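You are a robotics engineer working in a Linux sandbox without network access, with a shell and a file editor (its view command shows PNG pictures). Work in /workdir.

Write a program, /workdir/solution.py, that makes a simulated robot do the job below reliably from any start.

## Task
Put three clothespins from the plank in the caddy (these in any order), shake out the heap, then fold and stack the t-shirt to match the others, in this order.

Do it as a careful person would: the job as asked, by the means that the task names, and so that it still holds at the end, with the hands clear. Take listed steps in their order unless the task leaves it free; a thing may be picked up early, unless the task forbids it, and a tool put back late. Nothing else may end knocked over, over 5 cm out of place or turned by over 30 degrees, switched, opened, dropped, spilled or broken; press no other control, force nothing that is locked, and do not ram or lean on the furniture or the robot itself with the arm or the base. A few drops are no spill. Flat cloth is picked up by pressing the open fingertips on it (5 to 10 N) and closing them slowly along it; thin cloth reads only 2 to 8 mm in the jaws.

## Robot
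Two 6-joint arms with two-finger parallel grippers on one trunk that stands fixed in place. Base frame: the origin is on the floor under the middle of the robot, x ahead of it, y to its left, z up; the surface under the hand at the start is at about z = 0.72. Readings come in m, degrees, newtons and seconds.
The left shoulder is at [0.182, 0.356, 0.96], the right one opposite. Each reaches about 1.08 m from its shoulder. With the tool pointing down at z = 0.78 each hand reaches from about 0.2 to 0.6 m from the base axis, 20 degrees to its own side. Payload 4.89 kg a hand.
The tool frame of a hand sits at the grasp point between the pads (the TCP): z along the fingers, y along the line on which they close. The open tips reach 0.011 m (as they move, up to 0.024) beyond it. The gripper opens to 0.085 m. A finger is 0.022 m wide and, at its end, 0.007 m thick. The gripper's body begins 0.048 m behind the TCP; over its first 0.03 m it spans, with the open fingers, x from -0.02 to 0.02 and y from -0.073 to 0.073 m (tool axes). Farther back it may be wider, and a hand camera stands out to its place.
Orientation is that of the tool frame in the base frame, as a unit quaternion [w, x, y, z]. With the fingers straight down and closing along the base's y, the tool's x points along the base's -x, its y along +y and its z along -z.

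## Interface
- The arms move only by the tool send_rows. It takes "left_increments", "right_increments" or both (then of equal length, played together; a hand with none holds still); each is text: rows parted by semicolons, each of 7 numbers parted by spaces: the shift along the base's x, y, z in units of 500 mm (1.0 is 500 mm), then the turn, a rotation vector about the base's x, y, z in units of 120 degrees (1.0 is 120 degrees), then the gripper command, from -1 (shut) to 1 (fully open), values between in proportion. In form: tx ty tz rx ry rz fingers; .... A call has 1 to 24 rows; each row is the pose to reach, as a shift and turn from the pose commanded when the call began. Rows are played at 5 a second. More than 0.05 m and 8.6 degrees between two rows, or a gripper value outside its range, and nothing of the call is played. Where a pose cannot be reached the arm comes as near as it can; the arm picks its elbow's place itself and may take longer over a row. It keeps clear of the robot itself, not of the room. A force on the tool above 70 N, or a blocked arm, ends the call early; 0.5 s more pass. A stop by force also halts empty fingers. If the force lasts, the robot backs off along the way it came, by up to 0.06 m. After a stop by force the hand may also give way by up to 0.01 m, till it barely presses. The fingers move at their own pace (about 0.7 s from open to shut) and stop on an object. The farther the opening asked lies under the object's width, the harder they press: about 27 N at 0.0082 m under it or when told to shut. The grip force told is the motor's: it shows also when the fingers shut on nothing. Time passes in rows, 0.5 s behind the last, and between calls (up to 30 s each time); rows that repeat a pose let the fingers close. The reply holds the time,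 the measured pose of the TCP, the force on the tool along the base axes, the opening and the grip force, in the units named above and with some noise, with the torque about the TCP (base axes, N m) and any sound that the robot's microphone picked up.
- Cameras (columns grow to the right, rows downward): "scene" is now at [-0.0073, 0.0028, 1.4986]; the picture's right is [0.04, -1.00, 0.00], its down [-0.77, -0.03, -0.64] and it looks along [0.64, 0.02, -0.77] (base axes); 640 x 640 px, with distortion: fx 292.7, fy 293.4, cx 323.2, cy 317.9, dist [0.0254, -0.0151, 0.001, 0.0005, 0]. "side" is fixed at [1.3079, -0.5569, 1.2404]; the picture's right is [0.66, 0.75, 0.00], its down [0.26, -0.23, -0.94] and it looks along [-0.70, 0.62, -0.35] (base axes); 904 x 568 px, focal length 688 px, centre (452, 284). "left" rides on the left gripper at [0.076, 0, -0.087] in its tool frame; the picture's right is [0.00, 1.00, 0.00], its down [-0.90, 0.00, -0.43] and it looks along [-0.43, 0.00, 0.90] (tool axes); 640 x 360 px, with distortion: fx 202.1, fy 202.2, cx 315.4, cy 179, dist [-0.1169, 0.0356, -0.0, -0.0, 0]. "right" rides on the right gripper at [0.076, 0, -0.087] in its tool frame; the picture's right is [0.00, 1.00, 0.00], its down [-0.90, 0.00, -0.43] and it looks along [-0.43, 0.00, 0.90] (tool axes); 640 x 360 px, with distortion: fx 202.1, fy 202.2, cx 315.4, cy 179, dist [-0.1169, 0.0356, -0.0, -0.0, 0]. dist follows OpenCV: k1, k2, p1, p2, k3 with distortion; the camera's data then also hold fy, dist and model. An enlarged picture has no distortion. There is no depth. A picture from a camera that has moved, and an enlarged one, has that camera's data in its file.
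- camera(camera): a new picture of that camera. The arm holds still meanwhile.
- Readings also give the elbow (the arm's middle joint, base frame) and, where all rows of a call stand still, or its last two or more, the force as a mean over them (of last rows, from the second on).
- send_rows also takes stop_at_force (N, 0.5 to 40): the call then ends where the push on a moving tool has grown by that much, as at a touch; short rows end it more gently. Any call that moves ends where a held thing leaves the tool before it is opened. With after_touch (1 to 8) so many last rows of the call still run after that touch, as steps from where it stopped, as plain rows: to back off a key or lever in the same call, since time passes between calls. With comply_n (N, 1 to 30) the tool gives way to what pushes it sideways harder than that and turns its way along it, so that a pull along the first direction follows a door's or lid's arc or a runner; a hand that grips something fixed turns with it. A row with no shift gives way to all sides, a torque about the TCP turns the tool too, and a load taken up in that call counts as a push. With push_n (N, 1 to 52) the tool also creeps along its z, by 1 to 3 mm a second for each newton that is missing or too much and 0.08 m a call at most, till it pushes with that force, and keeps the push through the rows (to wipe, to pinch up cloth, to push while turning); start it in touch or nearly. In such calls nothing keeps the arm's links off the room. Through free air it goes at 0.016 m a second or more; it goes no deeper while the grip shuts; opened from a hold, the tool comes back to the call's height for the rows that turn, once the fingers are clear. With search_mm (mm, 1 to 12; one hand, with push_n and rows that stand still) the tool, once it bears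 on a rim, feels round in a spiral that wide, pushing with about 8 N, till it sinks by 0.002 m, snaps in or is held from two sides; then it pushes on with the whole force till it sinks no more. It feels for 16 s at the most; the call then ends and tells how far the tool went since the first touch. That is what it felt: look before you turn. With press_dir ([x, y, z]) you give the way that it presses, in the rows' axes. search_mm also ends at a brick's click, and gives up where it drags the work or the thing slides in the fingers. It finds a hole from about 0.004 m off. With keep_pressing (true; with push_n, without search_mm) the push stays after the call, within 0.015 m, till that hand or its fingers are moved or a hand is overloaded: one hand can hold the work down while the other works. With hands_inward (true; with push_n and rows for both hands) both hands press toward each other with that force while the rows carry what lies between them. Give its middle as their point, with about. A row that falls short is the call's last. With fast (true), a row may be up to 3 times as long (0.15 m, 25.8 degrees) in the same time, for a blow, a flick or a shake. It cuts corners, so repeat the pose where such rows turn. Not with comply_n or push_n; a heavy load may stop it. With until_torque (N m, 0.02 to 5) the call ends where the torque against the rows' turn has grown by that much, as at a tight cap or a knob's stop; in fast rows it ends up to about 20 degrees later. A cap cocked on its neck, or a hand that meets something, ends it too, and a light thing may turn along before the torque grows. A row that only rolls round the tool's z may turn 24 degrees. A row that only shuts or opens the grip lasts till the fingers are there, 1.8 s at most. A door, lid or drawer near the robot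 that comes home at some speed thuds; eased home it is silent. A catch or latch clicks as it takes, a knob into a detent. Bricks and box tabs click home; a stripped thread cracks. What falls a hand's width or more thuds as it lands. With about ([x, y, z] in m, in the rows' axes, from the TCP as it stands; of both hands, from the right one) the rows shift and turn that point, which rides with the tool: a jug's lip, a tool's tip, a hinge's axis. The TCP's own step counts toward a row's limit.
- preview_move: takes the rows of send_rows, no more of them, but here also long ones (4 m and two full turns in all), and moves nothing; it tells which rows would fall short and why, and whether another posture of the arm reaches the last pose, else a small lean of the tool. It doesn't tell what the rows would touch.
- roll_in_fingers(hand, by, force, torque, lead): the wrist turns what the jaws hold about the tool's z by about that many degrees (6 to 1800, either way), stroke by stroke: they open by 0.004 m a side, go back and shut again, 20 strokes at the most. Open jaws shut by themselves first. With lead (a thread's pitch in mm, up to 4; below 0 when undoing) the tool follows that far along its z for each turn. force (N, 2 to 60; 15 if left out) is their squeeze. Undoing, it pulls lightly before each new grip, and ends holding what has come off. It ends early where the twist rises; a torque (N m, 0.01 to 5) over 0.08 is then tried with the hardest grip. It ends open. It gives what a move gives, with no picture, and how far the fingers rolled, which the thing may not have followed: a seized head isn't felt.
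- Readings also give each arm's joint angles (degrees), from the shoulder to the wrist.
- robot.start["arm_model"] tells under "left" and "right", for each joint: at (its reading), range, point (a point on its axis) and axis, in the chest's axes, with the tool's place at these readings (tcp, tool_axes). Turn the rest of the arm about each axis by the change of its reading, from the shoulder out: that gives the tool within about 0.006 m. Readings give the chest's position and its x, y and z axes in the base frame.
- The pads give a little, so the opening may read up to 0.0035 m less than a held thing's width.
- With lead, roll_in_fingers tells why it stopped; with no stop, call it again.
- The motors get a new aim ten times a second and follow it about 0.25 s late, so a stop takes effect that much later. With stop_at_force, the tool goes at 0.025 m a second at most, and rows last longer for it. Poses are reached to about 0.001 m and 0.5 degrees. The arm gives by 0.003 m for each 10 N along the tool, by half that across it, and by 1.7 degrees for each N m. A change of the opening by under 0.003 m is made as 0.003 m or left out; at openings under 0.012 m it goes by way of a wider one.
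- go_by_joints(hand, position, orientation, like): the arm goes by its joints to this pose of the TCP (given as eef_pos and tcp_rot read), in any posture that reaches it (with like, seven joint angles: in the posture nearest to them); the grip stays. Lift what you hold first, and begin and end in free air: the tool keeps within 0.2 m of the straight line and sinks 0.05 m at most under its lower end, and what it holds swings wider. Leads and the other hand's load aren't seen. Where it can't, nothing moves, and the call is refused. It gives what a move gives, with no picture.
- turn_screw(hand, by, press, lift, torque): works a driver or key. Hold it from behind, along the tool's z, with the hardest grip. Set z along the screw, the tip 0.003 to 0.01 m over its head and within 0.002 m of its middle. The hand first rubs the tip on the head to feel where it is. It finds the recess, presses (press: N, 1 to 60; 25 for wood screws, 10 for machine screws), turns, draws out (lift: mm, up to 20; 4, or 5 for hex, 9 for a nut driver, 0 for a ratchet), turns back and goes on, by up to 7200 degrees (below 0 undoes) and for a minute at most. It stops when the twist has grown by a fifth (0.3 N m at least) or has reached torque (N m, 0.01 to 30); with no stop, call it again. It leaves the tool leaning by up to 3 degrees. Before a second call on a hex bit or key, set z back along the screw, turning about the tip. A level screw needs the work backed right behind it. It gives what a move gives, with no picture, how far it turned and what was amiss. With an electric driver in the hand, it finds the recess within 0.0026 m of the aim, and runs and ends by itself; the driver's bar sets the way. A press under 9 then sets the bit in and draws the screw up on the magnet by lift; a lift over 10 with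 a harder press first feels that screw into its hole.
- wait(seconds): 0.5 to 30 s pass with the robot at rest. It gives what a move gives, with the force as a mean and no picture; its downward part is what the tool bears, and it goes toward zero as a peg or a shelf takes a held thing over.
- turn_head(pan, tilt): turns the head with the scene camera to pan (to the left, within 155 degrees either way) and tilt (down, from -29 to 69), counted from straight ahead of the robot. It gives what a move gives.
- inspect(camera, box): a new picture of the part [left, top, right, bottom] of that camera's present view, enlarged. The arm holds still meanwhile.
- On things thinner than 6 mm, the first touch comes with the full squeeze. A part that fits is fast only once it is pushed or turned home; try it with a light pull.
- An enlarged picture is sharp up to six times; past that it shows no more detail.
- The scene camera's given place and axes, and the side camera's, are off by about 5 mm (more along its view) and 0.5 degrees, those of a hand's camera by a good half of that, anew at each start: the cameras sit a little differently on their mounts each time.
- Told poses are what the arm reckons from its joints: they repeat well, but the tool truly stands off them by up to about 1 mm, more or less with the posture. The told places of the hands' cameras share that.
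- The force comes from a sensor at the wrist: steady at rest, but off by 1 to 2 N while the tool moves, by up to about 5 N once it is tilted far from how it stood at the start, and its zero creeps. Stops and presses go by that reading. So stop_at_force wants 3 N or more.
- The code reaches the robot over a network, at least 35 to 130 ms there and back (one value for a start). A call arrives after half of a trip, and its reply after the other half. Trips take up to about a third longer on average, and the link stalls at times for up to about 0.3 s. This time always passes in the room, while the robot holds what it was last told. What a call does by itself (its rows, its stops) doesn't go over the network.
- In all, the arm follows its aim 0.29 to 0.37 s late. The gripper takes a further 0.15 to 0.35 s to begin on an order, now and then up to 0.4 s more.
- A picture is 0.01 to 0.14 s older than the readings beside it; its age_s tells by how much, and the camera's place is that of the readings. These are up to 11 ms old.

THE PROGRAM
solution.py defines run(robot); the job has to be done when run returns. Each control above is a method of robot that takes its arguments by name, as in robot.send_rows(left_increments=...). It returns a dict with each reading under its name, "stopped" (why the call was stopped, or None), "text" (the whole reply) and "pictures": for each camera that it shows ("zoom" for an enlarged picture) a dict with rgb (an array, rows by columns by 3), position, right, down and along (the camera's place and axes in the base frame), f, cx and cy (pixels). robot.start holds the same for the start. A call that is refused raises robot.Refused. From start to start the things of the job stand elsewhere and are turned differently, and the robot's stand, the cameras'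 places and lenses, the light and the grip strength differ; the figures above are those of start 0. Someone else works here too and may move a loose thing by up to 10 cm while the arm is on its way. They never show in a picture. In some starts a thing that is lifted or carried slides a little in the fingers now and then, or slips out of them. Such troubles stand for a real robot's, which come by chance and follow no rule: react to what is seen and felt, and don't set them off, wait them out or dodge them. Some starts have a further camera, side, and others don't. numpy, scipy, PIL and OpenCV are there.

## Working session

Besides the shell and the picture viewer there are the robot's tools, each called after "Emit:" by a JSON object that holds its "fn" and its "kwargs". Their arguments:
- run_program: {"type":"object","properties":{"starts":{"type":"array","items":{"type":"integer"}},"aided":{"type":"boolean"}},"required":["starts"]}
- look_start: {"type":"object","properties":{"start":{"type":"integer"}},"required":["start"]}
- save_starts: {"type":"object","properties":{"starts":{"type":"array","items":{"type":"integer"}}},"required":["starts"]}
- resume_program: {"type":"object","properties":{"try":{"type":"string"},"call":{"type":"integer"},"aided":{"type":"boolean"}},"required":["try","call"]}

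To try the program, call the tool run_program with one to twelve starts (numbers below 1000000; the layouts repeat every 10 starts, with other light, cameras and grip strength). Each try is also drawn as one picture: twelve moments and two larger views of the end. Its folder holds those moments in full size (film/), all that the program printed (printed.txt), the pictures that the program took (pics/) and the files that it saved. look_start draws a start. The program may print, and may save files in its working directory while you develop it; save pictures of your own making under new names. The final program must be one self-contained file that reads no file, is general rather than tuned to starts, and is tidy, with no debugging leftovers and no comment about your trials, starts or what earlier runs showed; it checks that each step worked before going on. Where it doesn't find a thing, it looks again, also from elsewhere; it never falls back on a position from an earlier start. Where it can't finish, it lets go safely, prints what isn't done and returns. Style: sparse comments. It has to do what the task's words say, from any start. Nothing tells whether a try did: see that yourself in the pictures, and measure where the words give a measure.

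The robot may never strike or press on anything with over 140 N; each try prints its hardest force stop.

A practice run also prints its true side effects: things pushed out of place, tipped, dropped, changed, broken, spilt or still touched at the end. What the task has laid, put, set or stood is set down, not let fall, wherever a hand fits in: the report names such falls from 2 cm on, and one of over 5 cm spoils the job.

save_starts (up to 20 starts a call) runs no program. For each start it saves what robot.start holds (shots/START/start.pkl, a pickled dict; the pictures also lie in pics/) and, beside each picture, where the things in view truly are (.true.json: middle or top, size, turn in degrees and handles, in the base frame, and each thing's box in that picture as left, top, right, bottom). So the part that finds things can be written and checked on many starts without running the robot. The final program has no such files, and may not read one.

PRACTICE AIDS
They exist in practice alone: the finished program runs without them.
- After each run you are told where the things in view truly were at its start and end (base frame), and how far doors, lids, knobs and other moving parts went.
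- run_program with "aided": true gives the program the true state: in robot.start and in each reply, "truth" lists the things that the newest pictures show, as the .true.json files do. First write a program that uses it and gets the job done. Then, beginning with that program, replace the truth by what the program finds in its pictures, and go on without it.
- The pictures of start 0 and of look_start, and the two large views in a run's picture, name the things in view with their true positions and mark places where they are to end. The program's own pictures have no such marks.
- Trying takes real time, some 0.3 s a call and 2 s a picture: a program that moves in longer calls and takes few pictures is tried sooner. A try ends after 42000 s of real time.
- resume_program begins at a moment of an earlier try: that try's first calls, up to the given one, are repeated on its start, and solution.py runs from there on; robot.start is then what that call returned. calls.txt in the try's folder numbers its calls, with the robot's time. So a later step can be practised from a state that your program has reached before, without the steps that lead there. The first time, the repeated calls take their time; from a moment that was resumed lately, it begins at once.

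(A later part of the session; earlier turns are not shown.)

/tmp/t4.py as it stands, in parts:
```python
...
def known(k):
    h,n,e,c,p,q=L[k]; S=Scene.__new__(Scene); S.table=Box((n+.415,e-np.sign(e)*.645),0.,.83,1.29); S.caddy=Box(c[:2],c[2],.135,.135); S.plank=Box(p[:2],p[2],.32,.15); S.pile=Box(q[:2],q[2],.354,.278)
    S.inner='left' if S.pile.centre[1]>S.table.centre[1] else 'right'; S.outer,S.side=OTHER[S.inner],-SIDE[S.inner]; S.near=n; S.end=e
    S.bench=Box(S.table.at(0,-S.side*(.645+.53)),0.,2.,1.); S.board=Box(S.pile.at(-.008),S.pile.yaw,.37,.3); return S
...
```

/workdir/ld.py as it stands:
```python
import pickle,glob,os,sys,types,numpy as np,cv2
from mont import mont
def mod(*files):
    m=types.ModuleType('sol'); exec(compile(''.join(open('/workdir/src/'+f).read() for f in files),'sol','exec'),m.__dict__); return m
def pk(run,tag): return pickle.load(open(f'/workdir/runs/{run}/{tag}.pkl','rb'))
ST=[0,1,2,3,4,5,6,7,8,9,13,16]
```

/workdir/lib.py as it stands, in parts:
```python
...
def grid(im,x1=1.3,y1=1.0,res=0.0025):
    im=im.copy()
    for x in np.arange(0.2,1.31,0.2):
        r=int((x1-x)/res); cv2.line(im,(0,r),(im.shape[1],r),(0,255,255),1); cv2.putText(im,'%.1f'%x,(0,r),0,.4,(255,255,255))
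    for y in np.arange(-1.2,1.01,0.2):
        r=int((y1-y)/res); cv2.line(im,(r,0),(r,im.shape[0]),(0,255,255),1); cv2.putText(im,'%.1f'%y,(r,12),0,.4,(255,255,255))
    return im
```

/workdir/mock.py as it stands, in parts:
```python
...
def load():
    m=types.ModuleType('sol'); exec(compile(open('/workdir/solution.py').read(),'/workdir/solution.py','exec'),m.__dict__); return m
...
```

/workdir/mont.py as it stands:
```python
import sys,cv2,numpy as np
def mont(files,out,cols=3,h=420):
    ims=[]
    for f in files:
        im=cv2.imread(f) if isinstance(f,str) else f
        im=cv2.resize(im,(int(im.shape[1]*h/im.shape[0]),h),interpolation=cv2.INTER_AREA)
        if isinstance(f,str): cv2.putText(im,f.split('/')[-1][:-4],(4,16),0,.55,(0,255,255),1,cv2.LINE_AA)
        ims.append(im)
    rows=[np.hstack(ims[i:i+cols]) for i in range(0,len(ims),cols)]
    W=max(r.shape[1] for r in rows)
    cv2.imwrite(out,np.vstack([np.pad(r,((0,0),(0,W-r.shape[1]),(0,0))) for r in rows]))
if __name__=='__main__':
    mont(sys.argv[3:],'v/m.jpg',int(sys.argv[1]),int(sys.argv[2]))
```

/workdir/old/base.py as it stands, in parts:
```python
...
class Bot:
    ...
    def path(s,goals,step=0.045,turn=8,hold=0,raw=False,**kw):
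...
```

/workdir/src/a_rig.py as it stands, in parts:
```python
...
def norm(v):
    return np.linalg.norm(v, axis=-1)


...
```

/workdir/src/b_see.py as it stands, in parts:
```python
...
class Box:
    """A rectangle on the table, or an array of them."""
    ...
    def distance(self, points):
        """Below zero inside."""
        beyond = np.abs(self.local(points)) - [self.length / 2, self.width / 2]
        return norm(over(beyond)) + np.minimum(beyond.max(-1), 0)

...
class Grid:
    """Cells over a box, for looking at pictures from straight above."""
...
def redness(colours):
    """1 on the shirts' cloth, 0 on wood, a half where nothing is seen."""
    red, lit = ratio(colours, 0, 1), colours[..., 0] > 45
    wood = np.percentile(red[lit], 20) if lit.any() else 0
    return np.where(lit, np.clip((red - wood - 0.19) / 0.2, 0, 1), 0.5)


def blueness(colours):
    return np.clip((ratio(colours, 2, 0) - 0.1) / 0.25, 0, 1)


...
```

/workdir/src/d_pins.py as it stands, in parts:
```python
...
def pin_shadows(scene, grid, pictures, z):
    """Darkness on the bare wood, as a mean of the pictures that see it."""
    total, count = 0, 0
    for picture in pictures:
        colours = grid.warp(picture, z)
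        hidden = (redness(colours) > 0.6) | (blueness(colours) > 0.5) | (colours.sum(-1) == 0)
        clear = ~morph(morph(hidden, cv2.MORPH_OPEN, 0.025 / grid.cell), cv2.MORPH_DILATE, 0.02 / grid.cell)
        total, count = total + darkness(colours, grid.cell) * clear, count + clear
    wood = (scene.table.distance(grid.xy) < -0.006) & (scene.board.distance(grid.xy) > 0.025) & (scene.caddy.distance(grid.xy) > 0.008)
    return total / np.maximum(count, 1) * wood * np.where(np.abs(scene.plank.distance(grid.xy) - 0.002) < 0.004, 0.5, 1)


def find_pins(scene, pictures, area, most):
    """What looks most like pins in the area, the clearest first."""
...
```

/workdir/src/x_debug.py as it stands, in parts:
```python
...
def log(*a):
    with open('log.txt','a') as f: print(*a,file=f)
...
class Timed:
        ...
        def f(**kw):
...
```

View /workdir/runs/015_start6/film.png

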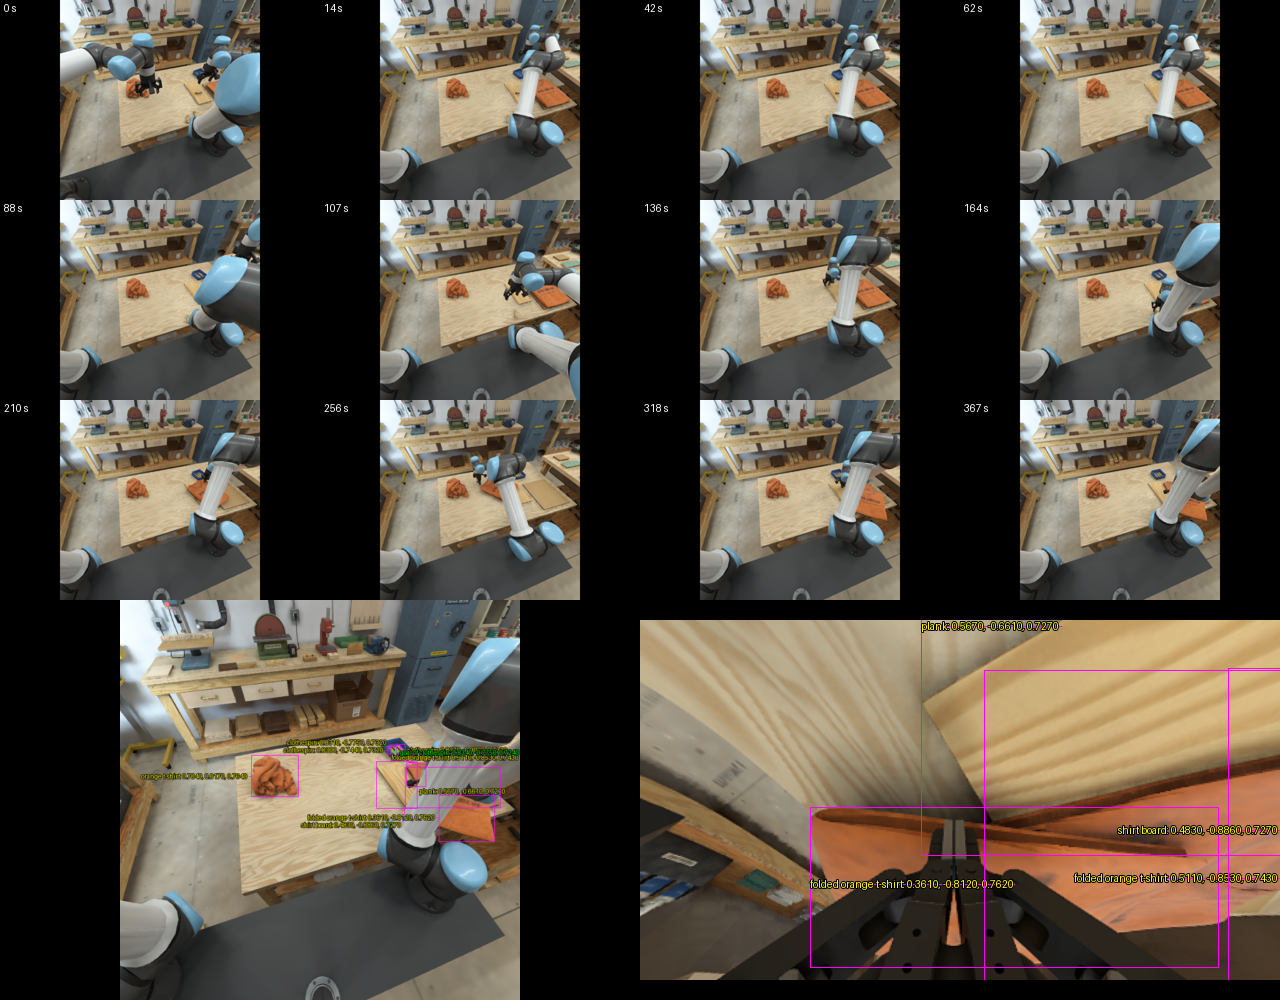

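```bash
cd /workdir; for k in 5 6 8; do echo == $k; sed '/> draw_out/,$d' runs/015_start$k/log.txt | grep -v 'came\|insp\|> see_caddy\|= find_caddy\|> grip_for\|truth orange\|truth folded' | grep -v 'send' | cut -c1-190; done | head -220
```

```text
== 5
= find_table (Box([0.726 0.181] 0.0 0.830 1.290), 0.408)
= find_pile (Box([0.913 0.62 ] -1.5 0.354 0.278), 0.577)
= find_plank (Box([0.838 0.369] -2.2 0.320 0.150), 0.535)
> see_pile (arr(60,)) 
= find_pile (Box([0.933 0.634] -3.0 0.354 0.278), 0.637)
< see_pile Box([0.933 0.634] -3.0 0.354 0.278)
> search (0) 
= find_plank (Box([0.853 0.378] -0.8 0.320 0.150), 0.664)
= find_pins (Box([0.883 0.382] 90.0 0.080 0.018), Box([0.873 0.238] 320.0 0.080 0.018), Box([1.075 0.194] 180.0 0.080 0.018))
   truth clothespin [1.087, 0.194, 0.728] 176.0 [0.08, 0.018, 0.016]
   truth clothespin [0.873, 0.238, 0.728] -36.0 [0.08, 0.018, 0.016]
   truth clothespin [0.88, 0.38, 0.742] 89.0 [0.08, 0.018, 0.016]
> work_place () 
< work_place Box([0.693 0.474] -28.0 0.354 0.278)
> parking_place (Box([0.693 0.474] -28.0 0.354 0.278)) 
< parking_place [0.431 0.656]
> move_caddy ([0.431 0.656], 0.030) 
< see_caddy Box([0.701 0.3  ] 33.0 0.135 0.135)
   truth caddy [0.701, 0.3, 0.755] 126.0 [0.13, 0.14, 0.045]
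> way_for_caddy ([0.701 0.3  ], [0.431 0.656]) 
< way_for_caddy [0.461 0.616]
< see_caddy Box([0.525 0.528] 34.0 0.135 0.135)
   truth caddy [0.53, 0.528, 0.742] 123.0 [0.13, 0.14, 0.045]
> way_for_caddy ([0.525 0.528], [0.431 0.656]) 
< way_for_caddy [0.461 0.616]
< see_caddy Box([0.431 0.656] 34.0 0.135 0.135)
   truth caddy [0.435, 0.656, 0.742] 124.0 [0.13, 0.14, 0.045]
> pick (Box([0.883 0.382] 90.0 0.080 0.018)) 
= fit_pin (Box([0.878 0.382] 90.0 0.080 0.018), 0.147)
< grip_for ([ 0.878  0.382  0.735 90.     0.     0.     0.04 ], -0.000)
< pick -0.000
> place (-0.000, 0.027) 
< see_caddy Box([0.431 0.656] 34.0 0.135 0.135)
   truth caddy [0.435, 0.656, 0.742] 124.0 [0.13, 0.14, 0.045]
> count () 
< see_caddy Box([0.431 0.656] 34.0 0.135 0.135)
   truth caddy [0.435, 0.656, 0.742] 124.0 [0.13, 0.14, 0.045]
< count 1
   truth clothespin [0.415, 0.677, 0.732] 34.0 [0.08, 0.018, 0.016]
   truth clothespin [0.873, 0.238, 0.728] -36.0 [0.08, 0.018, 0.016]
   truth clothespin [1.087, 0.194, 0.728] 176.0 [0.08, 0.018, 0.016]
> pick (Box([0.873 0.238] 320.0 0.080 0.018)) 
= fit_pin (Box([0.871 0.236] 323.0 0.080 0.018), 0.164)
< grip_for ([  0.871   0.236   0.721 -37.      0.      0.      0.04 ], -0.000)
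< pick -0.000
> place (-0.000, -0.027) 
< see_caddy Box([0.431 0.656] 34.0 0.135 0.135)
   truth caddy [0.435, 0.656, 0.742] 124.0 [0.13, 0.14, 0.045]
> count () 
< see_caddy Box([0.431 0.656] 34.0 0.135 0.135)
   truth caddy [0.435, 0.656, 0.742] 124.0 [0.13, 0.14, 0.045]
< count 2
   truth clothespin [0.415, 0.677, 0.732] 34.0 [0.08, 0.018, 0.016]
   truth clothespin [0.447, 0.634, 0.732] 34.0 [0.08, 0.018, 0.016]
   truth clothespin [1.087, 0.194, 0.728] 176.0 [0.08, 0.018, 0.016]
> pick (Box([1.075 0.194] 180.0 0.080 0.018)) 
= fit_pin (Box([1.085 0.192] 174.0 0.080 0.018), 0.147)
< grip_for ([ 1.063  0.194  0.727 -6.    35.803 -3.763  0.04 ], 0.022)
< pick 0.022
> place (0.022, 0) 
< see_caddy Box([0.431 0.656] 34.0 0.135 0.135)
   truth caddy [0.435, 0.656, 0.742] 124.0 [0.13, 0.14, 0.045]
> count () 
< see_caddy Box([0.432 0.656] 34.0 0.135 0.135)
   truth caddy [0.435, 0.657, 0.742] 124.0 [0.13, 0.14, 0.045]
< count 3
   truth clothespin [0.414, 0.68, 0.732] 31.0 [0.08, 0.018, 0.016]
   truth clothespin [0.449, 0.632, 0.732] 37.0 [0.08, 0.018, 0.016]
   truth clothespin [0.432, 0.656, 0.732] -146.0 [0.08, 0.018, 0.016]
== 6
= find_table (Box([ 0.671 -0.444] 0.0 0.830 1.290), 0.501)
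= find_pile (Box([ 0.468 -0.854] -183.0 0.354 0.278), 0.410)
= find_plank (Box([ 0.577 -0.611] 0.0 0.320 0.150), 0.693)
> see_pile (arr(60,)) 
= find_pile (Box([ 0.467 -0.884] -179.2 0.354 0.278), 0.919)
< see_pile Box([ 0.467 -0.884] -179.2 0.354 0.278)
> search (0) 
= find_plank (Box([ 0.578 -0.613] 0.0 0.320 0.150), 0.822)
= find_pins (Box([ 0.33  -0.453] 160.0 0.080 0.018), Box([ 0.548 -0.617] 270.0 0.080 0.018), Box([ 0.612 -0.611] 0.0 0.080 0.018))
   truth clothespin [0.311, -0.368, 0.728] 148.0 [0.08, 0.018, 0.016]
   truth clothespin [0.326, -0.452, 0.728] 164.0 [0.08, 0.018, 0.016]
   truth clothespin [0.551, -0.615, 0.742] -89.0 [0.08, 0.018, 0.016]
> work_place () 
< work_place Box([ 0.667 -0.484] -139.2 0.354 0.278)
> parking_place (Box([ 0.667 -0.484] -139.2 0.354 0.278)) 
< parking_place [ 0.816 -0.779]
> move_caddy ([ 0.816 -0.779], 0.030) 
< see_caddy Box([ 0.831 -0.807] 10.0 0.135 0.135)
   truth caddy [0.835, -0.808, 0.742] 100.0 [0.13, 0.14, 0.045]
> way_for_caddy ([ 0.831 -0.807], [ 0.816 -0.779]) 
< way_for_caddy [ 0.826 -0.789]
< see_caddy Box([ 0.816 -0.782] 10.0 0.135 0.135)
   truth caddy [0.82, -0.78, 0.742] 100.0 [0.13, 0.14, 0.045]
> pick (Box([ 0.33  -0.453] 160.0 0.080 0.018)) 
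= fit_pin (Box([ 0.324 -0.453] 163.0 0.080 0.018), 0.169)
< grip_for ([  0.345  -0.459   0.723 -17.    -11.476   3.508   0.04 ], -0.022)
< pick -0.022
> place (-0.022, 0.027) 
< see_caddy Box([ 0.816 -0.784] 10.0 0.135 0.135)
   truth caddy [0.82, -0.78, 0.742] 100.0 [0.13, 0.14, 0.045]
> count () 
< see_caddy Box([ 0.816 -0.783] 10.0 0.135 0.135)
   truth caddy [0.82, -0.78, 0.742] 100.0 [0.13, 0.14, 0.045]
< count 1
   truth clothespin [0.813, -0.756, 0.732] -170.0 [0.08, 0.018, 0.016]
   truth clothespin [0.551, -0.615, 0.742] -89.0 [0.08, 0.018, 0.016]
   truth clothespin [0.311, -0.368, 0.728] 148.0 [0.08, 0.018, 0.016]
> pick (Box([ 0.548 -0.617] 270.0 0.080 0.018)) 
= fit_pin (Box([ 0.548 -0.618] 270.0 0.080 0.018), 0.166)
< grip_for ([  0.548  -0.64    0.735 -90.      0.     -0.      0.04 ], -0.022)
< pick -0.022
> place (-0.022, -0.027) 
< see_caddy Box([ 0.817 -0.784] 10.0 0.135 0.135)
   truth caddy [0.82, -0.78, 0.742] 100.0 [0.13, 0.14, 0.045]
> count () 
< see_caddy Box([ 0.817 -0.782] 10.0 0.135 0.135)
   truth caddy [0.82, -0.78, 0.742] 100.0 [0.13, 0.14, 0.045]
< count 2
   truth clothespin [0.813, -0.756, 0.732] -170.0 [0.08, 0.018, 0.016]
   truth clothespin [0.819, -0.812, 0.732] 10.0 [0.08, 0.018, 0.016]
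   truth clothespin [0.311, -0.368, 0.728] 148.0 [0.08, 0.018, 0.016]
> pick (Box([ 0.612 -0.611] 0.0 0.080 0.018)) 
= fit_pin (Box([ 0.617 -0.613] 0.0 0.080 0.018), 0.051)
> search (0) 
= find_plank (Box([ 0.58  -0.613] 0.0 0.320 0.150), 0.822)
= find_pins (Box([ 0.698 -0.547] 0.0 0.080 0.018), Box([ 0.6   -0.611] 0.0 0.080 0.018), Box([ 0.456 -0.657] 170.0 0.080 0.018))
   truth clothespin [0.813, -0.756, 0.732] -170.0 [0.08, 0.018, 0.016]
   truth clothespin [0.819, -0.812, 0.732] 10.0 [0.08, 0.018, 0.016]
   truth clothespin [0.311, -0.368, 0.728] 148.0 [0.08, 0.018, 0.016]
> pick (Box([ 0.698 -0.547] 0.0 0.080 0.018)) 
= fit_pin (Box([ 0.693 -0.548] 0.0 0.080 0.018), 0.059)
> pick (Box([ 0.6   -0.611] 0.0 0.080 0.018)) 
= fit_pin (Box([ 0.61  -0.614] 0.0 0.080 0.018), 0.051)
> pick (Box([ 0.456 -0.657] 170.0 0.080 0.018)) 
= fit_pin (Box([ 0.444 -0.657] 350.0 0.080 0.018), 0.054)
> search (1) 
= find_plank (Box([ 0.579 -0.615] 0.0 0.320 0.150), 0.821)
= find_pins (Box([ 0.312 -0.373] 150.0 0.080 0.018), Box([ 0.698 -0.549] 0.0 0.080 0.018), Box([ 0.602 -0.615] 0.0 0.080 0.018), Box([ 0.45  -0.659] 170.0 0.080 0.018))
   truth clothespin [0.813, -0.756, 0.732] -170.0 [0.08, 0.018, 0.016]
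   truth clothespin [0.819, -0.812, 0.732] 10.0 [0.08, 0.018, 0.016]
   truth clothespin [0.311, -0.368, 0.728] 148.0 [0.08, 0.018, 0.016]
> pick (Box([ 0.312 -0.373] 150.0 0.080 0.018)) 
= fit_pin (Box([ 0.311 -0.371] 147.0 0.080 0.018), 0.174)
< grip_for ([  0.332  -0.378   0.723 -33.    -10.064   6.536   0.04 ], -0.022)
= fit_pin (Box([ 0.316 -0.361] 318.0 0.080 0.018), 0.023)
> pick (Box([ 0.698 -0.549] 0.0 0.080 0.018)) 
= fit_pin (Box([ 0.693 -0.546] -3.0 0.080 0.018), 0.072)
< grip_for ([ 0.693 -0.546  0.735 -3.     0.     0.     0.04 ], -0.000)
= fit_pin (Box([ 0.693 -0.546] -3.0 0.080 0.018), 0.073)
< grip_for ([ 0.693 -0.546  0.735 -3.     0.     0.     0.04 ], -0.000)
= fit_pin (Box([ 0.693 -0.546] -3.0 0.080 0.018), 0.074)
< grip_for ([ 0.693 -0.546  0.735 -3.     0.     0.     0.04 ], -0.000)
> pick (Box([ 0.602 -0.615] 0.0 0.080 0.018)) 
= fit_pin (Box([ 0.611 -0.614] 0.0 0.080 0.018), 0.051)
> pick (Box([ 0.45  -0.659] 170.0 0.080 0.018)) 
= fit_pin (Box([ 0.445 -0.658] 170.0 0.080 0.018), 0.054)
> search (2) 
= find_plank (Box([ 0.579 -0.613] 0.0 0.320 0.150), 0.763)
= find_pins (Box([ 0.34  -0.459] 150.0 0.080 0.018), Box([ 0.35  -0.453] 150.0 0.080 0.018), Box([ 0.47  -0.705] 0.0 0.080 0.018), Box([ 0.476 -0.541] 0.0 0.080 0.018))
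   truth clothespin [0.813, -0.756, 0.732] -170.0 [0.08, 0.018, 0.016]
   truth clothespin [0.819, -0.812, 0.732] 10.0 [0.08, 0.018, 0.016]
   truth clothespin [0.34, -0.462, 0.728] 150.0 [0.08, 0.018, 0.016]
> pick (Box([ 0.34  -0.459] 150.0 0.080 0.018)) 
= fit_pin (Box([ 0.337 -0.462] 150.0 0.080 0.018), 0.162)
< grip_for ([  0.337  -0.462   0.723 -30.    -10.392   6.      0.04 ], 0.000)
< pick 0.000
> place (0.000, 0) 
< see_caddy Box([ 0.815 -0.781] 10.0 0.135 0.135)
   truth caddy [0.82, -0.78, 0.742] 100.0 [0.13, 0.14, 0.045]
> count () 
< see_caddy Box([ 0.817 -0.779] 10.0 0.135 0.135)
   truth caddy [0.82, -0.78, 0.742] 100.0 [0.13, 0.14, 0.045]
< count 3
   truth clothespin [0.812, -0.75, 0.732] -170.0 [0.08, 0.018, 0.016]
   truth clothespin [0.819, -0.812, 0.732] 10.0 [0.08, 0.018, 0.016]
   truth clothespin [0.818, -0.78, 0.732] -170.0 [0.08, 0.018, 0.016]
== 8
= find_table (Box([0.731 0.241] 0.0 0.830 1.290), 0.342)
= find_pile (Box([0.899 0.7  ] 1.5 0.354 0.278), 0.671)
= find_plank (Box([0.826 0.41 ] -6.0 0.320 0.150), 0.620)
> see_pile (arr(60,)) 
= find_pile (Box([0.921 0.713] 0.0 0.354 0.278), 0.610)
< see_pile Box([0.921 0.713] 0.0 0.354 0.278)
> search (0) 
= find_plank (Box([0.834 0.419] -6.0 0.320 0.150), 0.746)
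= find_pins (Box([0.882 0.245] 200.0 0.080 0.018), Box([0.864 0.461] 100.0 0.080 0.018), Box([0.338 0.221] 90.0 0.080 0.018))
   truth clothespin [1.018, 0.379, 0.729] -94.0 [0.08, 0.018, 0.016]
   truth clothespin [0.862, 0.458, 0.742] 105.0 [0.08, 0.018, 0.016]
   truth clothespin [0.888, 0.24, 0.728] -157.0 [0.08, 0.018, 0.016]
> work_place () 
< work_place Box([0.701 0.473] -30.0 0.354 0.278)
> parking_place (Box([0.701 0.473] -30.0 0.354 0.278)) 
< parking_place [0.456 0.716]
> move_caddy ([0.456 0.716], 0.030) 
< see_caddy Box([0.466 0.448] 75.0 0.135 0.135)
   truth caddy [0.458, 0.45, 0.742] -15.0 [0.13, 0.14, 0.045]
> way_for_caddy ([0.466 0.448], [0.456 0.716]) 
< way_for_caddy [0.466 0.466]
< see_caddy Box([0.468 0.479] 72.0 0.135 0.135)
   truth caddy [0.46, 0.482, 0.742] -17.0 [0.13, 0.14, 0.045]
> way_for_caddy ([0.468 0.479], [0.456 0.716]) 
< way_for_caddy [0.466 0.526]
< see_caddy Box([0.452 0.719] 72.0 0.135 0.135)
   truth caddy [0.454, 0.717, 0.742] -18.0 [0.13, 0.14, 0.045]
> pick (Box([0.882 0.245] 200.0 0.080 0.018)) 
= fit_pin (Box([0.893 0.24 ] 203.0 0.080 0.018), 0.161)
< grip_for ([ 0.893  0.24   0.721 23.     0.     0.     0.04 ], 0.000)
< pick 0.000
> place (0.000, 0.027) 
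< see_caddy Box([0.451 0.721] 72.0 0.135 0.135)
   truth caddy [0.454, 0.717, 0.742] -18.0 [0.13, 0.14, 0.045]
> count () 
< see_caddy Box([0.452 0.721] 72.0 0.135 0.135)
   truth caddy [0.454, 0.717, 0.742] -18.0 [0.13, 0.14, 0.045]
< count 1
   truth clothespin [0.423, 0.726, 0.732] -108.0 [0.08, 0.018, 0.016]
   truth clothespin [0.862, 0.458, 0.742] 105.0 [0.08, 0.018, 0.016]
   truth clothespin [1.018, 0.379, 0.729] -94.0 [0.08, 0.018, 0.016]
> pick (Box([0.864 0.461] 100.0 0.080 0.018)) 
```

```bash
cd /workdir; for k in 0 1 2 3 4 7 9; do echo == $k; grep 'find_pins\|truth clothespin\|find_table' runs/015_start$k/log.txt | cut -c1-190; done; sed -n '/> pick/,/> count/p' runs/015_start5/log.txt | head -40 | cut -c1-200
```

```text
== 0
= find_table (Box([0.726 0.246] 0.0 0.830 1.290), 0.409)
= find_pins (Box([0.933 0.444] 30.0 0.080 0.018), Box([0.331 0.286] 90.0 0.080 0.018), Box([0.831 0.464] 80.0 0.080 0.018))
   truth clothespin [0.734, 0.301, 0.728] -76.0 [0.08, 0.018, 0.016]
   truth clothespin [0.834, 0.469, 0.742] -104.0 [0.08, 0.018, 0.016]
   truth clothespin [0.934, 0.444, 0.742] 33.0 [0.08, 0.018, 0.016]
== 1
= find_table (Box([0.626 0.136] 0.0 0.830 1.290), 0.379)
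= find_pins (Box([0.789 0.295] 90.0 0.080 0.018), Box([0.235 0.163] 90.0 0.080 0.018), Box([0.873 0.385] 0.0 0.080 0.018))
   truth clothespin [0.789, 0.293, 0.742] 89.0 [0.08, 0.018, 0.016]
   truth clothespin [0.968, 0.325, 0.728] -77.0 [0.08, 0.018, 0.016]
   truth clothespin [0.875, 0.389, 0.729] 176.0 [0.08, 0.018, 0.016]
== 2
= find_table (Box([ 0.671 -0.214] 0.0 0.830 1.290), 0.370)
= find_pins (Box([ 0.692 -0.164] 210.0 0.080 0.018), Box([ 0.796 -0.026] 90.0 0.080 0.018), Box([ 0.95  -0.016] 350.0 0.080 0.018))
   truth clothespin [0.796, -0.028, 0.742] 90.0 [0.08, 0.018, 0.016]
   truth clothespin [0.953, -0.016, 0.736] -4.0 [0.08, 0.018, 0.016]
   truth clothespin [0.693, -0.163, 0.728] -152.0 [0.08, 0.018, 0.016]
== 3
= find_table (Box([ 0.666 -0.334] 0.0 0.830 1.290), 0.358)
= find_pins (Box([ 0.531 -0.392] 100.0 0.080 0.018), Box([ 0.719 -0.578] 330.0 0.080 0.018), Box([ 0.581 -0.5  ] 70.0 0.080 0.018))
   truth clothespin [0.579, -0.501, 0.742] 66.0 [0.08, 0.018, 0.016]
   truth clothespin [0.528, -0.391, 0.728] 105.0 [0.08, 0.018, 0.016]
   truth clothespin [0.716, -0.582, 0.739] -31.0 [0.08, 0.018, 0.016]
== 4
= find_table (Box([0.726 0.141] 0.0 0.830 1.290), 0.387)
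= find_pins (Box([1.079 0.331] 10.0 0.080 0.018), Box([0.891 0.293] 90.0 0.080 0.018), Box([0.311 0.121] 90.0 0.080 0.018))
   truth clothespin [0.657, 0.379, 0.728] 98.0 [0.08, 0.018, 0.016]
   truth clothespin [1.083, 0.337, 0.728] 11.0 [0.08, 0.018, 0.016]
   truth clothespin [0.89, 0.293, 0.742] 86.0 [0.08, 0.018, 0.016]
== 7
= find_table (Box([ 0.676 -0.014] 0.0 0.830 1.290), 0.333)
= find_pins (Box([0.631 0.133] 60.0 0.080 0.018), Box([0.285 0.019] 90.0 0.080 0.018), Box([0.831 0.123] 80.0 0.080 0.018))
   truth clothespin [0.631, 0.135, 0.728] 63.0 [0.08, 0.018, 0.016]
   truth clothespin [1.026, 0.162, 0.728] 108.0 [0.08, 0.018, 0.016]
   truth clothespin [0.831, 0.126, 0.742] 75.0 [0.08, 0.018, 0.016]
== 9
= find_table (Box([0.631 0.136] 0.0 0.830 1.290), 0.411)
= find_pins (Box([0.792 0.318] 80.0 0.080 0.018), Box([0.99  0.338] 350.0 0.080 0.018), Box([0.844 0.258] 290.0 0.080 0.018))
   truth clothespin [0.997, 0.338, 0.728] -7.0 [0.08, 0.018, 0.016]
   truth clothespin [0.846, 0.253, 0.742] -74.0 [0.08, 0.018, 0.016]
   truth clothespin [0.794, 0.314, 0.742] 83.0 [0.08, 0.018, 0.016]
> pick (Box([0.883 0.382] 90.0 0.080 0.018)) 
  [37 send w7 t55.9+2.9] rows 5 l [0.91  0.381 0.985] F[0. 0. 0.] g0.0853/0
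  [38 insp w2 t58.8+0.0] left
= fit_pin (Box([0.878 0.382] 90.0 0.080 0.018), 0.147)
> grip_for (Box([0.878 0.382] 90.0 0.080 0.018)) 
< grip_for ([ 0.878  0.382  0.735 90.     0.     0.     0.04 ], -0.000)
  [39 send w9 t58.8+3.4] rows 7 l [0.879 0.382 0.79 ] F[0.2 0.1 0.2] g0.0400/0
  [40 send w5 t62.2+1.9] rows 3 l [0.878 0.381 0.759] F[ 0.   0.1 -0.1] g0.0400/0
  [41 send w12 t64.1+2.3] rows 5 l [0.878 0.381 0.759] F[0.2 0.1 0.4] g0.0180/38
< pick -0.000
> place (-0.000, 0.027) 
> see_caddy () {yaw: 34.000, gap: 0}
  [42 send w11 t66.4+2.4] rows 8 l [0.455 0.672 0.944] F[0.3 0.2 0.3] g0.0180/38
  [43 came w1 t68.8+0.0] left
= find_caddy (Box([0.431 0.656] 34.0 0.135 0.135), 0.716)
< see_caddy Box([0.431 0.656] 34.0 0.135 0.135)
   truth caddy [0.435, 0.656, 0.742] 124.0 [0.13, 0.14, 0.045]
  [44 send w6 t68.8+1.3] rows 2 l [0.416 0.678 0.82 ] F[0.3 0.  0.2] g0.0180/38
  [45 send w17 t70.1+3.5] rows 7 l [0.416 0.678 0.75 ] F[ 0.2 -0.2  0.4] g0.0180/38
  [46 send w12 t73.6+2.9] rows 9 l [0.416 0.678 0.83 ] F[-0.3  0.  -0.2] g0.0288/0
> count () 
> pick (Box([0.873 0.238] 320.0 0.080 0.018)) 
  [50 send w7 t78.3+2.3] rows 5 l [0.898 0.23  0.984] F[-0.3  0.3  0.1] g0.0849/0
  [51 insp w1 t80.6+0.0] left
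= fit_pin (Box([0.871 0.236] 323.0 0.080 0.018), 0.164)
> grip_for (Box([0.871 0.236] 323.0 0.080 0.018)) 
< grip_for ([  0.871   0.236   0.721 -37.      0.      0.      0.04 ], -0.000)
  [52 send w9 t80.6+2.6] rows 4 l [0.871 0.235 0.775] F[0.2 0.2 0.2] g0.0400/0
  [53 send w9 t83.2+1.9] rows 3 l [0.871 0.236 0.746] F[0.1 0.6 0.4] g0.0400/0
  [54 send w12 t85.1+2.7] rows 5 l [0.871 0.236 0.746] F[0.1 0.3 0.5] g0.0180/38
< pick -0.000
> place (-0.000, -0.027) 
> see_caddy () {yaw: 34.000, gap: 0}
  [55 send w14 t87.8+3.1] rows 8 l [0.457 0.672 0.944] F[ 0.1  0.2 -0.2] g0.0180/38
  [56 came w3 t90.9+0.0] left
= find_caddy (Box([0.431 0.656] 34.0 0.135 0.135), 0.711)
< see_caddy Box([0.431 0.656] 34.0 0.135 0.135)
   truth caddy [0.435, 0.656, 0.742] 124.0 [0.13, 0.14, 0.045]
  [57 send w9 t90.9+2.2] rows 2 l [0.447 0.634 0.819] F[0.3 0.2 0.3] g0.0180/38
  [58 send w20 t93.1+3.8] rows 7 l [0.447 0.634 0.75 ] F[ 0.3 -0.3  1. ] g0.0180/37 STOP stopped in row 7 (left hand): the force on the tool changed by as much as was asked; the commanded pose now lie
```

```bash
cd /workdir; for k in 5 8 0; do sed -n '/> move_caddy/,/> pick/p' runs/015_start$k/log.txt | grep 'send\|truth caddy' | head -22 | cut -c1-330; echo; done; grep -A60 '> draw_out' runs/015_start8/log.txt | grep 'send\|truth folded\|< best' | cut -c1-150
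```

```text
  [14 send w12 t14.5+4.5] rows 7 l [0.715 0.278 0.944] F[0.1 0.1 0.3] g0.0853/0
   truth caddy [0.701, 0.3, 0.755] 126.0 [0.13, 0.14, 0.045]
  [16 send w4 t19.0+1.7] rows 4 l [0.737 0.245 0.814] F[ 0.  -0.3  0.2] g0.0403/0
  [17 send w7 t20.7+2.4] rows 5 l [0.737 0.245 0.771] F[-0.3  0.   0.2] g0.0403/0
  [18 send w9 t23.1+2.7] rows 6 l [0.736 0.245 0.775] F[-1.4  1.3  7.5] g0.0037/34
  [19 send w16 t25.8+3.9] rows 19 l [0.505 0.55  0.796] F[-0.3  0.1  0.4] g0.0000/28 STOP stopped in row 17 (left hand): the held thing left the tool; the commanded pose is now the measured one
  [20 send w6 t29.7+2.5] rows 6 l [0.505 0.55  0.829] F[ 0.   0.1 -0.3] g0.0301/0
  [21 send w7 t32.2+2.4] rows 4 l [0.73  0.294 0.944] F[-0.3  0.5 -0.1] g0.0853/0
  [23 send w5 t34.6+1.9] rows 1 l [0.72  0.296 1.063] F[0.4 0.1 0. ] g0.0853/0
  [25 send w6 t36.5+2.4] rows 3 l [0.562 0.518 0.944] F[ 0.3 -0.6  0.2] g0.0853/0
   truth caddy [0.53, 0.528, 0.742] 123.0 [0.13, 0.14, 0.045]
  [27 send w5 t38.9+2.1] rows 3 l [0.562 0.473 0.814] F[0.1 0.3 0.2] g0.0403/0
  [28 send w7 t41.0+2.4] rows 5 l [0.562 0.473 0.771] F[0.3 0.  0.2] g0.0403/0
  [29 send w9 t43.4+2.7] rows 6 l [0.562 0.473 0.771] F[0.  0.1 0.2] g0.0028/33
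  [30 send w10 t46.1+2.5] rows 9 l [0.468 0.601 0.796] F[ 0.5 -0.2 -0.6] g0.0028/33
  [31 send w7 t48.6+2.0] rows 8 l [0.468 0.602 0.771] F[ 0.2  0.1 -0.6] g0.0028/33 STOP stopped in row 7 (left hand): the force on the tool changed by as much as was asked; the commanded pose now lies on the row's line, as far along as the tool got
  [32 send w6 t50.6+2.5] rows 7 l [0.467 0.602 0.829] F[ 0.   0.1 -0.5] g0.0301/0
  [33 send w4 t53.1+1.3] rows 3 l [0.554 0.534 0.945] F[-0.3  0.5 -0.1] g0.0853/0
  [35 send w4 t54.4+1.5] rows 2 l [0.461 0.664 0.944] F[ 0.   0.4 -0.2] g0.0853/0
   truth caddy [0.435, 0.656, 0.742] 124.0 [0.13, 0.14, 0.045]

  [14 send w11 t12.1+4.1] rows 6 l [0.488 0.445 0.944] F[0.2 0.7 0.5] g0.0851/0
   truth caddy [0.458, 0.45, 0.742] -15.0 [0.13, 0.14, 0.045]
  [16 send w5 t16.2+2.0] rows 5 l [0.403 0.465 0.814] F[ 0.  -0.2  0.6] g0.0400/0
  [17 send w6 t18.2+2.5] rows 5 l [0.403 0.466 0.771] F[ 0.3 -0.2  0.6] g0.0400/0
  [18 send w10 t20.7+2.8] rows 6 l [0.402 0.466 0.771] F[0.5 0.1 0.5] g0.0029/31
  [19 send w12 t23.5+2.7] rows 13 l [0.398 0.604 0.795] F[ 0.2 -0.4  0.2] g0.0000/29 STOP stopped in row 9 (left hand): the held thing left the tool; the commanded pose is now the measured one
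  [20 send w8 t26.2+2.6] rows 6 l [0.398 0.603 0.829] F[0.1 0.1 0. ] g0.0301/0
  [21 send w6 t28.8+1.9] rows 5 l [0.496 0.451 0.944] F[0.  0.4 0.6] g0.0851/0
   truth caddy [0.46, 0.482, 0.742] -17.0 [0.13, 0.14, 0.045]
  [23 send w5 t30.7+2.3] rows 5 l [0.406 0.5   0.814] F[0.5 0.1 0.6] g0.0403/0
  [24 send w6 t33.0+2.5] rows 5 l [0.406 0.499 0.771] F[ 0.5 -0.3  0.8] g0.0403/0
  [25 send w14 t35.5+3.2] rows 6 l [0.406 0.499 0.77 ] F[ 0.  -0.1  0.9] g0.0029/31
  [26 send w14 t38.7+3.3] rows 12 l [0.394 0.737 0.794] F[-0.1 -0.3 -0.4] g0.0029/31
  [27 send w11 t42.0+2.2] rows 8 l [0.394 0.737 0.771] F[0.1 0.6 0.9] g0.0029/31 STOP stopped in row 8 (left hand): the force on the tool changed by as much as was asked; the commanded pose now lies on the row's line, as far along as the tool got
  [28 send w7 t44.2+2.6] rows 7 l [0.394 0.736 0.829] F[-0.1  0.4  0.4] g0.0301/0
  [29 send w6 t46.8+2.3] rows 4 l [0.498 0.483 0.945] F[-0.2  0.1  0.3] g0.0848/0
  [31 send w4 t49.1+1.2] rows 1 l [0.485 0.481 1.064] F[0.1 0.1 0.7] g0.0848/0
  [33 send w5 t50.3+1.7] rows 3 l [0.485 0.726 0.944] F[ 0.1 -0.3  0.6] g0.0848/0
   truth caddy [0.454, 0.717, 0.742] -18.0 [0.13, 0.14, 0.045]

  [14 send w13 t12.7+6.0] rows 7 l [0.54  0.248 0.944] F[-0.7  0.6  0.6] g0.0853/0
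   truth caddy [0.521, 0.262, 0.742] -140.0 [0.13, 0.14, 0.045]
  [16 send w7 t18.7+2.4] rows 4 l [0.563 0.213 0.813] F[-0.1  0.1 -0.2] g0.0400/0
  [17 send w7 t21.1+2.5] rows 5 l [0.564 0.213 0.771] F[-0.6 -0.1  0.1] g0.0400/0
  [18 send w11 t23.6+3.2] rows 6 l [0.564 0.213 0.771] F[-0.7  0.2  0.2] g0.0029/22
  [19 send w20 t26.8+4.7] rows 20 l [0.513 0.67  0.795] F[-0.2 -0.5  0.4] g0.0000/21 STOP stopped in row 20 (left hand): the held thing left the tool; the commanded pose is now the measured one
  [20 send w6 t31.5+2.6] rows 6 l [0.513 0.671 0.829] F[-0.6  0.2 -0.9] g0.0299/0
  [21 send w6 t34.1+1.8] rows 5 l [0.549 0.252 0.945] F[0.4 0.5 0. ] g0.0853/0
  [23 send w3 t35.9+1.2] rows 1 l [0.538 0.257 1.063] F[-0.6  0.5 -0.4] g0.0853/0
  [25 send w2 t37.1+1.2] rows 1 l [0.534 0.258 1.103] F[-0.5  0.2  0.3] g0.0853/0
  [27 send w3 t38.3+1.3] rows 1 l [0.531 0.259 1.144] F[-0.2 -0.1  0.3] g0.0853/0
  [29 send w3 t39.6+1.2] rows 1 l [0.527 0.261 1.183] F[-0.2  0.5 -0.6] g0.0853/0

  [112 send w5 t179.7+2.2] rows 5 l [0.916 0.708 1.181] F[ 1.5 -0.2  0.6] g0.0851/0
   truth folded orange t-shirt [0.917, 0.71, 0.763] 91.0 [0.286, 0.372, 0.02]
   truth folded orange t-shirt [0.899, 0.717, 0.743] 88.0 [0.286, 0.372, 0.02]
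< best_stroke ([0.922 0.624], 220.000, 0.393)
  [114 send w23 t181.9+6.1] rows 4 l [0.922 0.624 0.817] F[ 0.1 -0.1  0.6] g0.0000/29
  [115 send w12 t188.0+2.0] rows 7 l [0.923 0.625 0.796] F[ 0.2 -0.3  0.3] g0.0000/30 STOP stopped in row 5 (left hand): the force on the tool changed
  [116 send w51 t190.0+5.2] rows 22 l [0.732 0.465 0.794] F[4.9 3.  8. ] g0.0000/26
  [117 send w12 t195.2+2.0] rows 6 l [0.915 0.709 1.176] F[ 1.  -0.3  0.3] g0.0851/0
  [119 send w7 t197.2+2.4] rows 1 l [0.904 0.706 1.298] F[ 1.7 -0.2  0.3] g0.0851/0
  [121 send w7 t199.6+2.4] rows 1 l [0.898 0.704 1.337] F[ 1.5 -0.3 -0.3] g0.0851/0
  [123 send w5 t202.0+1.4] rows 1 l [0.893 0.702 1.376] F[ 2.1 -0.2 -0.1] g0.0851/0
  [125 send w5 t203.4+1.5] rows 1 l [0.888 0.7   1.414] F[ 2.7  0.  -0.1] g0.0851/0
```

```bash
cd /workdir; ls runs/015_start1/pics | head -30; python - <<'EOF'
from mont import mont
import cv2,glob
fs=[sorted(glob.glob('runs/015_start%d/pics/*zoom*.png'%k))[:3] for k in (1,0,4)]
mont([cv2.imread(f) for x in fs for f in x],'v/m.jpg',3,640)
EOF
```

```text
000_left.json
000_left.png
000_right.json
000_right.png
000_scene.json
000_scene.png
000_side.json
000_side.png
002_left.json
002_left.png
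003_right.json
003_right.png
004_scene.json
004_scene.png
007_left.json
007_left.png
010_zoom.json
010_zoom.png
012_zoom.json
012_zoom.png
014_zoom.json
014_zoom.png
017_left.json
017_left.png
027_left.json
027_left.png
030_left.json
030_left.png
032_left.json
032_left.png
```

View /workdir/v/m.jpg

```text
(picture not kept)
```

```bash
cd /workdir; cat mont.py; cat runs/015_start1/pics/010_zoom.json | head -c 600; echo; cat >> ld.py <<'EOF'
import json,re
def pic(path):
    d=json.load(open(path[:-4]+'.json')); d['rgb']=cv2.imread(path)[...,::-1].copy(); return d
def pics(run,pat='*'): return [pic(f) for f in sorted(glob.glob(f'/workdir/runs/{run}/pics/{pat}.png'))]
EOF
cat > /tmp/t5.py <<'EOF'
import sys; sys.path.insert(0,'/workdir')
from t4 import *
def num(s): return [float(x) for x in re.findall(r'-?\d+\.?\d*',s)]
for k in range(10):
    run='015_start%d'%k; L_=open('runs/%s/log.txt'%run).read().split('\n'); S=known(k)
    g=lambda key,i=0:num([l for l in L_ if l.startswith(key)][i])
    t=g('= find_table'); S.table=Box(t[:2],t[2],.83,1.29); t=g('= find_plank',1); S.plank=Box(t[:2],t[2],.32,.15)
    tr=[num(l)[:2] for l in L_ if 'truth clothespin' in l][:3]
    P=pics(run,'*zoom')[:3]; area=Box((S.table.centre[0],S.plank.centre[1]),0.,.83,.56)
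    sc=[]; om=Grid.match
    def mm(s,*a,**kk):
        o=om(s,*a,**kk); sc.append(o[1]); return o
    Grid.match=mm; F=find_pins(S,P,area,7); Grid.match=om; sc=np.array(sc).reshape(-1,2).max(1)
    print(k,' '.join('%s%.3f%s'%('*' if min(norm(np.array(tr)-f.centre))<.02 else ' ',s,'' if min(norm(np.array(tr)-f.centre))<.02 else str(f.centre.round(2))) for f,s in zip(F,sc)))
EOF
python /tmp/t5.py
python - <<'EOF'
import re
s=open('/workdir/src/d_pins.py').read()
s=s.replace("hidden = (redness(colours) > 0.6) | (blueness(colours) > 0.5) | (colours.sum(-1) == 0)","hidden = (redness(colours) > 0.6) | (blueness(colours) > 0.5) | (colours[..., 0] < 0.6 * np.percentile(colours[..., 0], 85))")
s=s.replace("(scene.table.distance(grid.xy) < -0.006)","(scene.table.distance(grid.xy) < -0.012)")
open('/workdir/src/d_pins.py','w').write(s)
EOF
echo; python /tmp/t5.py
```

```text
import sys,cv2,numpy as np
def mont(files,out,cols=3,h=420):
    ims=[]
    for f in files:
        im=cv2.imread(f) if isinstance(f,str) else f
        im=cv2.resize(im,(int(im.shape[1]*h/im.shape[0]),h),interpolation=cv2.INTER_AREA)
        if isinstance(f,str): cv2.putText(im,f.split('/')[-1][:-4],(4,16),0,.55,(0,255,255),1,cv2.LINE_AA)
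        ims.append(im)
    rows=[np.hstack(ims[i:i+cols]) for i in range(0,len(ims),cols)]
    W=max(r.shape[1] for r in rows)
    cv2.imwrite(out,np.vstack([np.pad(r,((0,0),(0,W-r.shape[1]),(0,0))) for r in rows]))
if __name__=='__main__':
    mont(sys.argv[3:],'v/m.jpg',int(sys.argv[1]),int(sys.argv[2]))
{"position": [0.5093, 0.2166, 1.2301], "right": [-1.0, -0.0012, -0.0012], "down": [-0.0015, 0.9033, 0.4291], "along": [0.0006, 0.4291, -0.9033], "f": 309.2, "cx": 312.3, "cy": 302.1, "age_s": 0.04}
0 *0.109  0.086[0.33 0.29] *0.084 *0.080  0.056[0.79 0.33]  0.055[0.33 0.38]  0.051[0.88 0.35]
1 *0.119 *0.089  0.088[0.24 0.16] *0.067  0.060[0.64 0.23]  0.059[0.73 0.29]  0.056[0.23 0.08]
2 *0.119 *0.107 *0.093  0.092[ 0.28 -0.01]  0.081[ 0.28 -0.11]  0.050[ 0.7 -0.1]  0.049[ 0.73 -0.03]
3 *0.093 *0.089 *0.076  0.056[ 0.6  -0.42]  0.051[ 0.47 -0.44]
4 *0.133 *0.115  0.090[0.31 0.12]  0.084[0.34 0.22] *0.076  0.064[0.31 0.31]  0.056[0.41 0.56]
5 *0.129 *0.111 *0.106  0.081[0.31 0.19]  0.076[0.34 0.29]  0.057[0.82 0.38]  0.053[0.31 0.38]
6 *0.127 *0.082  0.057[ 0.68 -0.54]  0.057[ 0.61 -0.61]  0.048[ 0.46 -0.66]  0.047[ 0.58 -0.55]
7 *0.098  0.097[0.29 0.02] *0.086  0.080[0.26 0.11]  0.066[0.7  0.08] *0.064  0.054[0.29 0.24]
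8 *0.115 *0.087  0.073[0.34 0.22]  0.063[0.34 0.32]  0.053[0.7  0.37]  0.051[1.   0.38]  0.048[0.8  0.45]
9 *0.104 *0.102 *0.097  0.080[0.23 0.17]  0.057[0.73 0.34]  0.050[0.23 0.26]

0 *0.109 *0.084 *0.080  0.056[0.79 0.33]  0.051[0.88 0.35]  0.046[0.97 0.33]
1 *0.119 *0.089 *0.067  0.062[0.64 0.23]  0.059[0.73 0.29]  0.055[0.77 0.36] *0.054
2 *0.119 *0.107 *0.093  0.050[ 0.7 -0.1]  0.049[ 0.73 -0.03]
3 *0.093 *0.089 *0.076  0.052[ 0.59 -0.45]  0.051[ 0.47 -0.44]
4 *0.132 *0.115 *0.076  0.051[0.83 0.32]
5 *0.129 *0.111 *0.104  0.057[0.82 0.38]  0.053[0.97 0.42]
6 *0.128 *0.082  0.057[ 0.68 -0.54]  0.057[ 0.61 -0.61]  0.048[ 0.46 -0.66]  0.047[ 0.58 -0.55]
7 *0.098 *0.086  0.066[0.7  0.08] *0.065  0.049[0.29 0.24]  0.048[0.77 0.15]
8 *0.115 *0.087  0.053[0.7  0.37]  0.051[1.   0.38]  0.048[0.8  0.45]
9 *0.104 *0.103 *0.097  0.057[0.73 0.34]
```

```bash
cd /workdir; for d in runs/0{03,04,05,06,07,08,09,10,11,12,14}*; do echo $d $(ls $d | grep '^d' | tr '\n' ' ' | cut -c1-330); done; cat old/src1/z_exp5.py | head -30
```

```text
runs/003_start0
runs/004_start0
runs/004_start1
runs/004_start3
runs/004_start7
runs/005_start0
runs/005_start1
runs/005_start2
runs/005_start3
runs/005_start4
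runs/005_start5
runs/005_start6
runs/005_start7
runs/005_start8
runs/005_start9
runs/006_start0 d01_see.jpg d02_see.jpg d03_taut.jpg d04_see.jpg d05_taut.jpg d06_see.jpg d07_side.jpg d08_see.jpg d09_flat.jpg d10_see.jpg d11_flat.jpg d12_see.jpg d13_see.jpg d14_strip.jpg d15_see.jpg d16_folded.jpg d17_carry.jpg d18_laid.jpg d19_done.jpg d99_top.jpg
runs/006_start3 d01_see.jpg d02_see.jpg d03_taut.jpg d04_see.jpg d05_taut.jpg d06_see.jpg d07_side.jpg d08_see.jpg d09_flat.jpg d10_see.jpg d11_see.jpg d12_strip.jpg d13_see.jpg d14_folded.jpg d15_carry.jpg d16_laid.jpg d17_done.jpg d99_top.jpg
runs/006_start7 d01_see.jpg d02_see.jpg d03_taut.jpg d04_see.jpg d05_taut.jpg d06_see.jpg d07_side.jpg d08_trouble.jpg
runs/006_start8 d01_see.jpg d02_see.jpg d03_taut.jpg d04_see.jpg d05_taut.jpg d06_see.jpg d07_side.jpg d08_see.jpg d09_flat.jpg d10_see.jpg d11_flat.jpg d12_see.jpg d13_see.jpg d14_strip.jpg d15_see.jpg d16_folded.jpg d17_carry.jpg d18_laid.jpg d19_done.jpg d99_top.jpg
runs/006_start9 d01_see.jpg d02_see.jpg d03_taut.jpg d04_see.jpg d05_taut.jpg d06_see.jpg d07_side.jpg d08_see.jpg d09_trouble.jpg
runs/007_start1
runs/007_start9
runs/008_start8 d01_see.jpg d02_rough.jpg d03_hang.jpg d04_hang_s.jpg d05_turn.jpg d06_turn_s.jpg d07_laid.jpg d08_laid_s.jpg d09_see.jpg d10_strip.jpg d11_strip_s.jpg d12_half.jpg d13_half_s.jpg d14_turned.jpg d15_turned_s.jpg d16_see.jpg d17_done.jpg d18_done_s.jpg
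runs/009_start1
runs/009_start9
runs/010_start8 d01_see.jpg d02_hang.jpg d03_hang_s.jpg d04_turn_s.jpg d05_see.jpg d06_strip_s.jpg d07_turned.jpg d08_turned_s.jpg d09_see.jpg d10_done.jpg d11_done_s.jpg
runs/011_start8 d01_see.jpg d02_hang.jpg d03_hang_s.jpg d04_turn_s.jpg d05_see.jpg d06_strip_s.jpg d07_turned.jpg d08_turned_s.jpg d09_see.jpg d10_done.jpg d11_done_s.jpg
runs/012_start1
runs/012_start9
runs/014_start8 d01_see.jpg d02_see.jpg d03_turned.jpg d04_turned_s.jpg d05_see.jpg d06_done.jpg d07_done_s.jpg
def run(robot):
    k=layout(robot); robot=Timed(robot); rig=Rig(robot); scene=Known(k); h='left'; P=scene.pile
    def top(tag):
        rig.move({h:to(z=1.0)},{h:to(P.at(-0.05,-0.05),1.15,0,(0,0),OPEN)})
        p=rig.picture(h); g=Grid(Box(P.at(-0.05,-0.1),(1,0),.7,.8),0.001); cv2.imwrite(tag+'.jpg',g.warp(p,0.74).astype(np.uint8)[::-1,::-1,::-1])
        for t in robot.truth: log('  ',t)
    top('t0')
    if k==1:
        a=P.at(-0.1,0.185)
        rig.move({h:to(a,0.85,0,(0,0),0)},{h:to(z=0.724),'pace':0.03})
        for i in range(4):
            log('push',rig.move({h:to(P.at(-0.1,0.165-0.012*i)),'pace':0.01},touch=25),rig.force(h))
        rig.move({h:to(a)})
        top('t1')
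        a=scene.plank.at(-0.19)
        rig.move({h:to(a,0.85,90,(0,0),0)},{h:to(z=0.724),'pace':0.03})
        for i in range(3):
            log('push plank',rig.move({h:to(scene.plank.at(-0.165+0.012*i)),'pace':0.01},touch=25),rig.force(h))
        rig.move({h:to(a)})
        top('t2')
    else:
        a=P.at(-0.03,0)
        rig.move({h:to(a,0.85,0,(0,0),0)},{h:to(z=0.785),'pace':0.03})
        log('touch',rig.move({h:to(z=0.755),'pace':0.005},touch=12),rig.force(h),rig.pose[h])
        for i in range(4):
            rig.move({h:to(P.at(-0.03-0.02*(i+1))),'pace':0.01}); log('drag',rig.force(h))
        top('t1')
```

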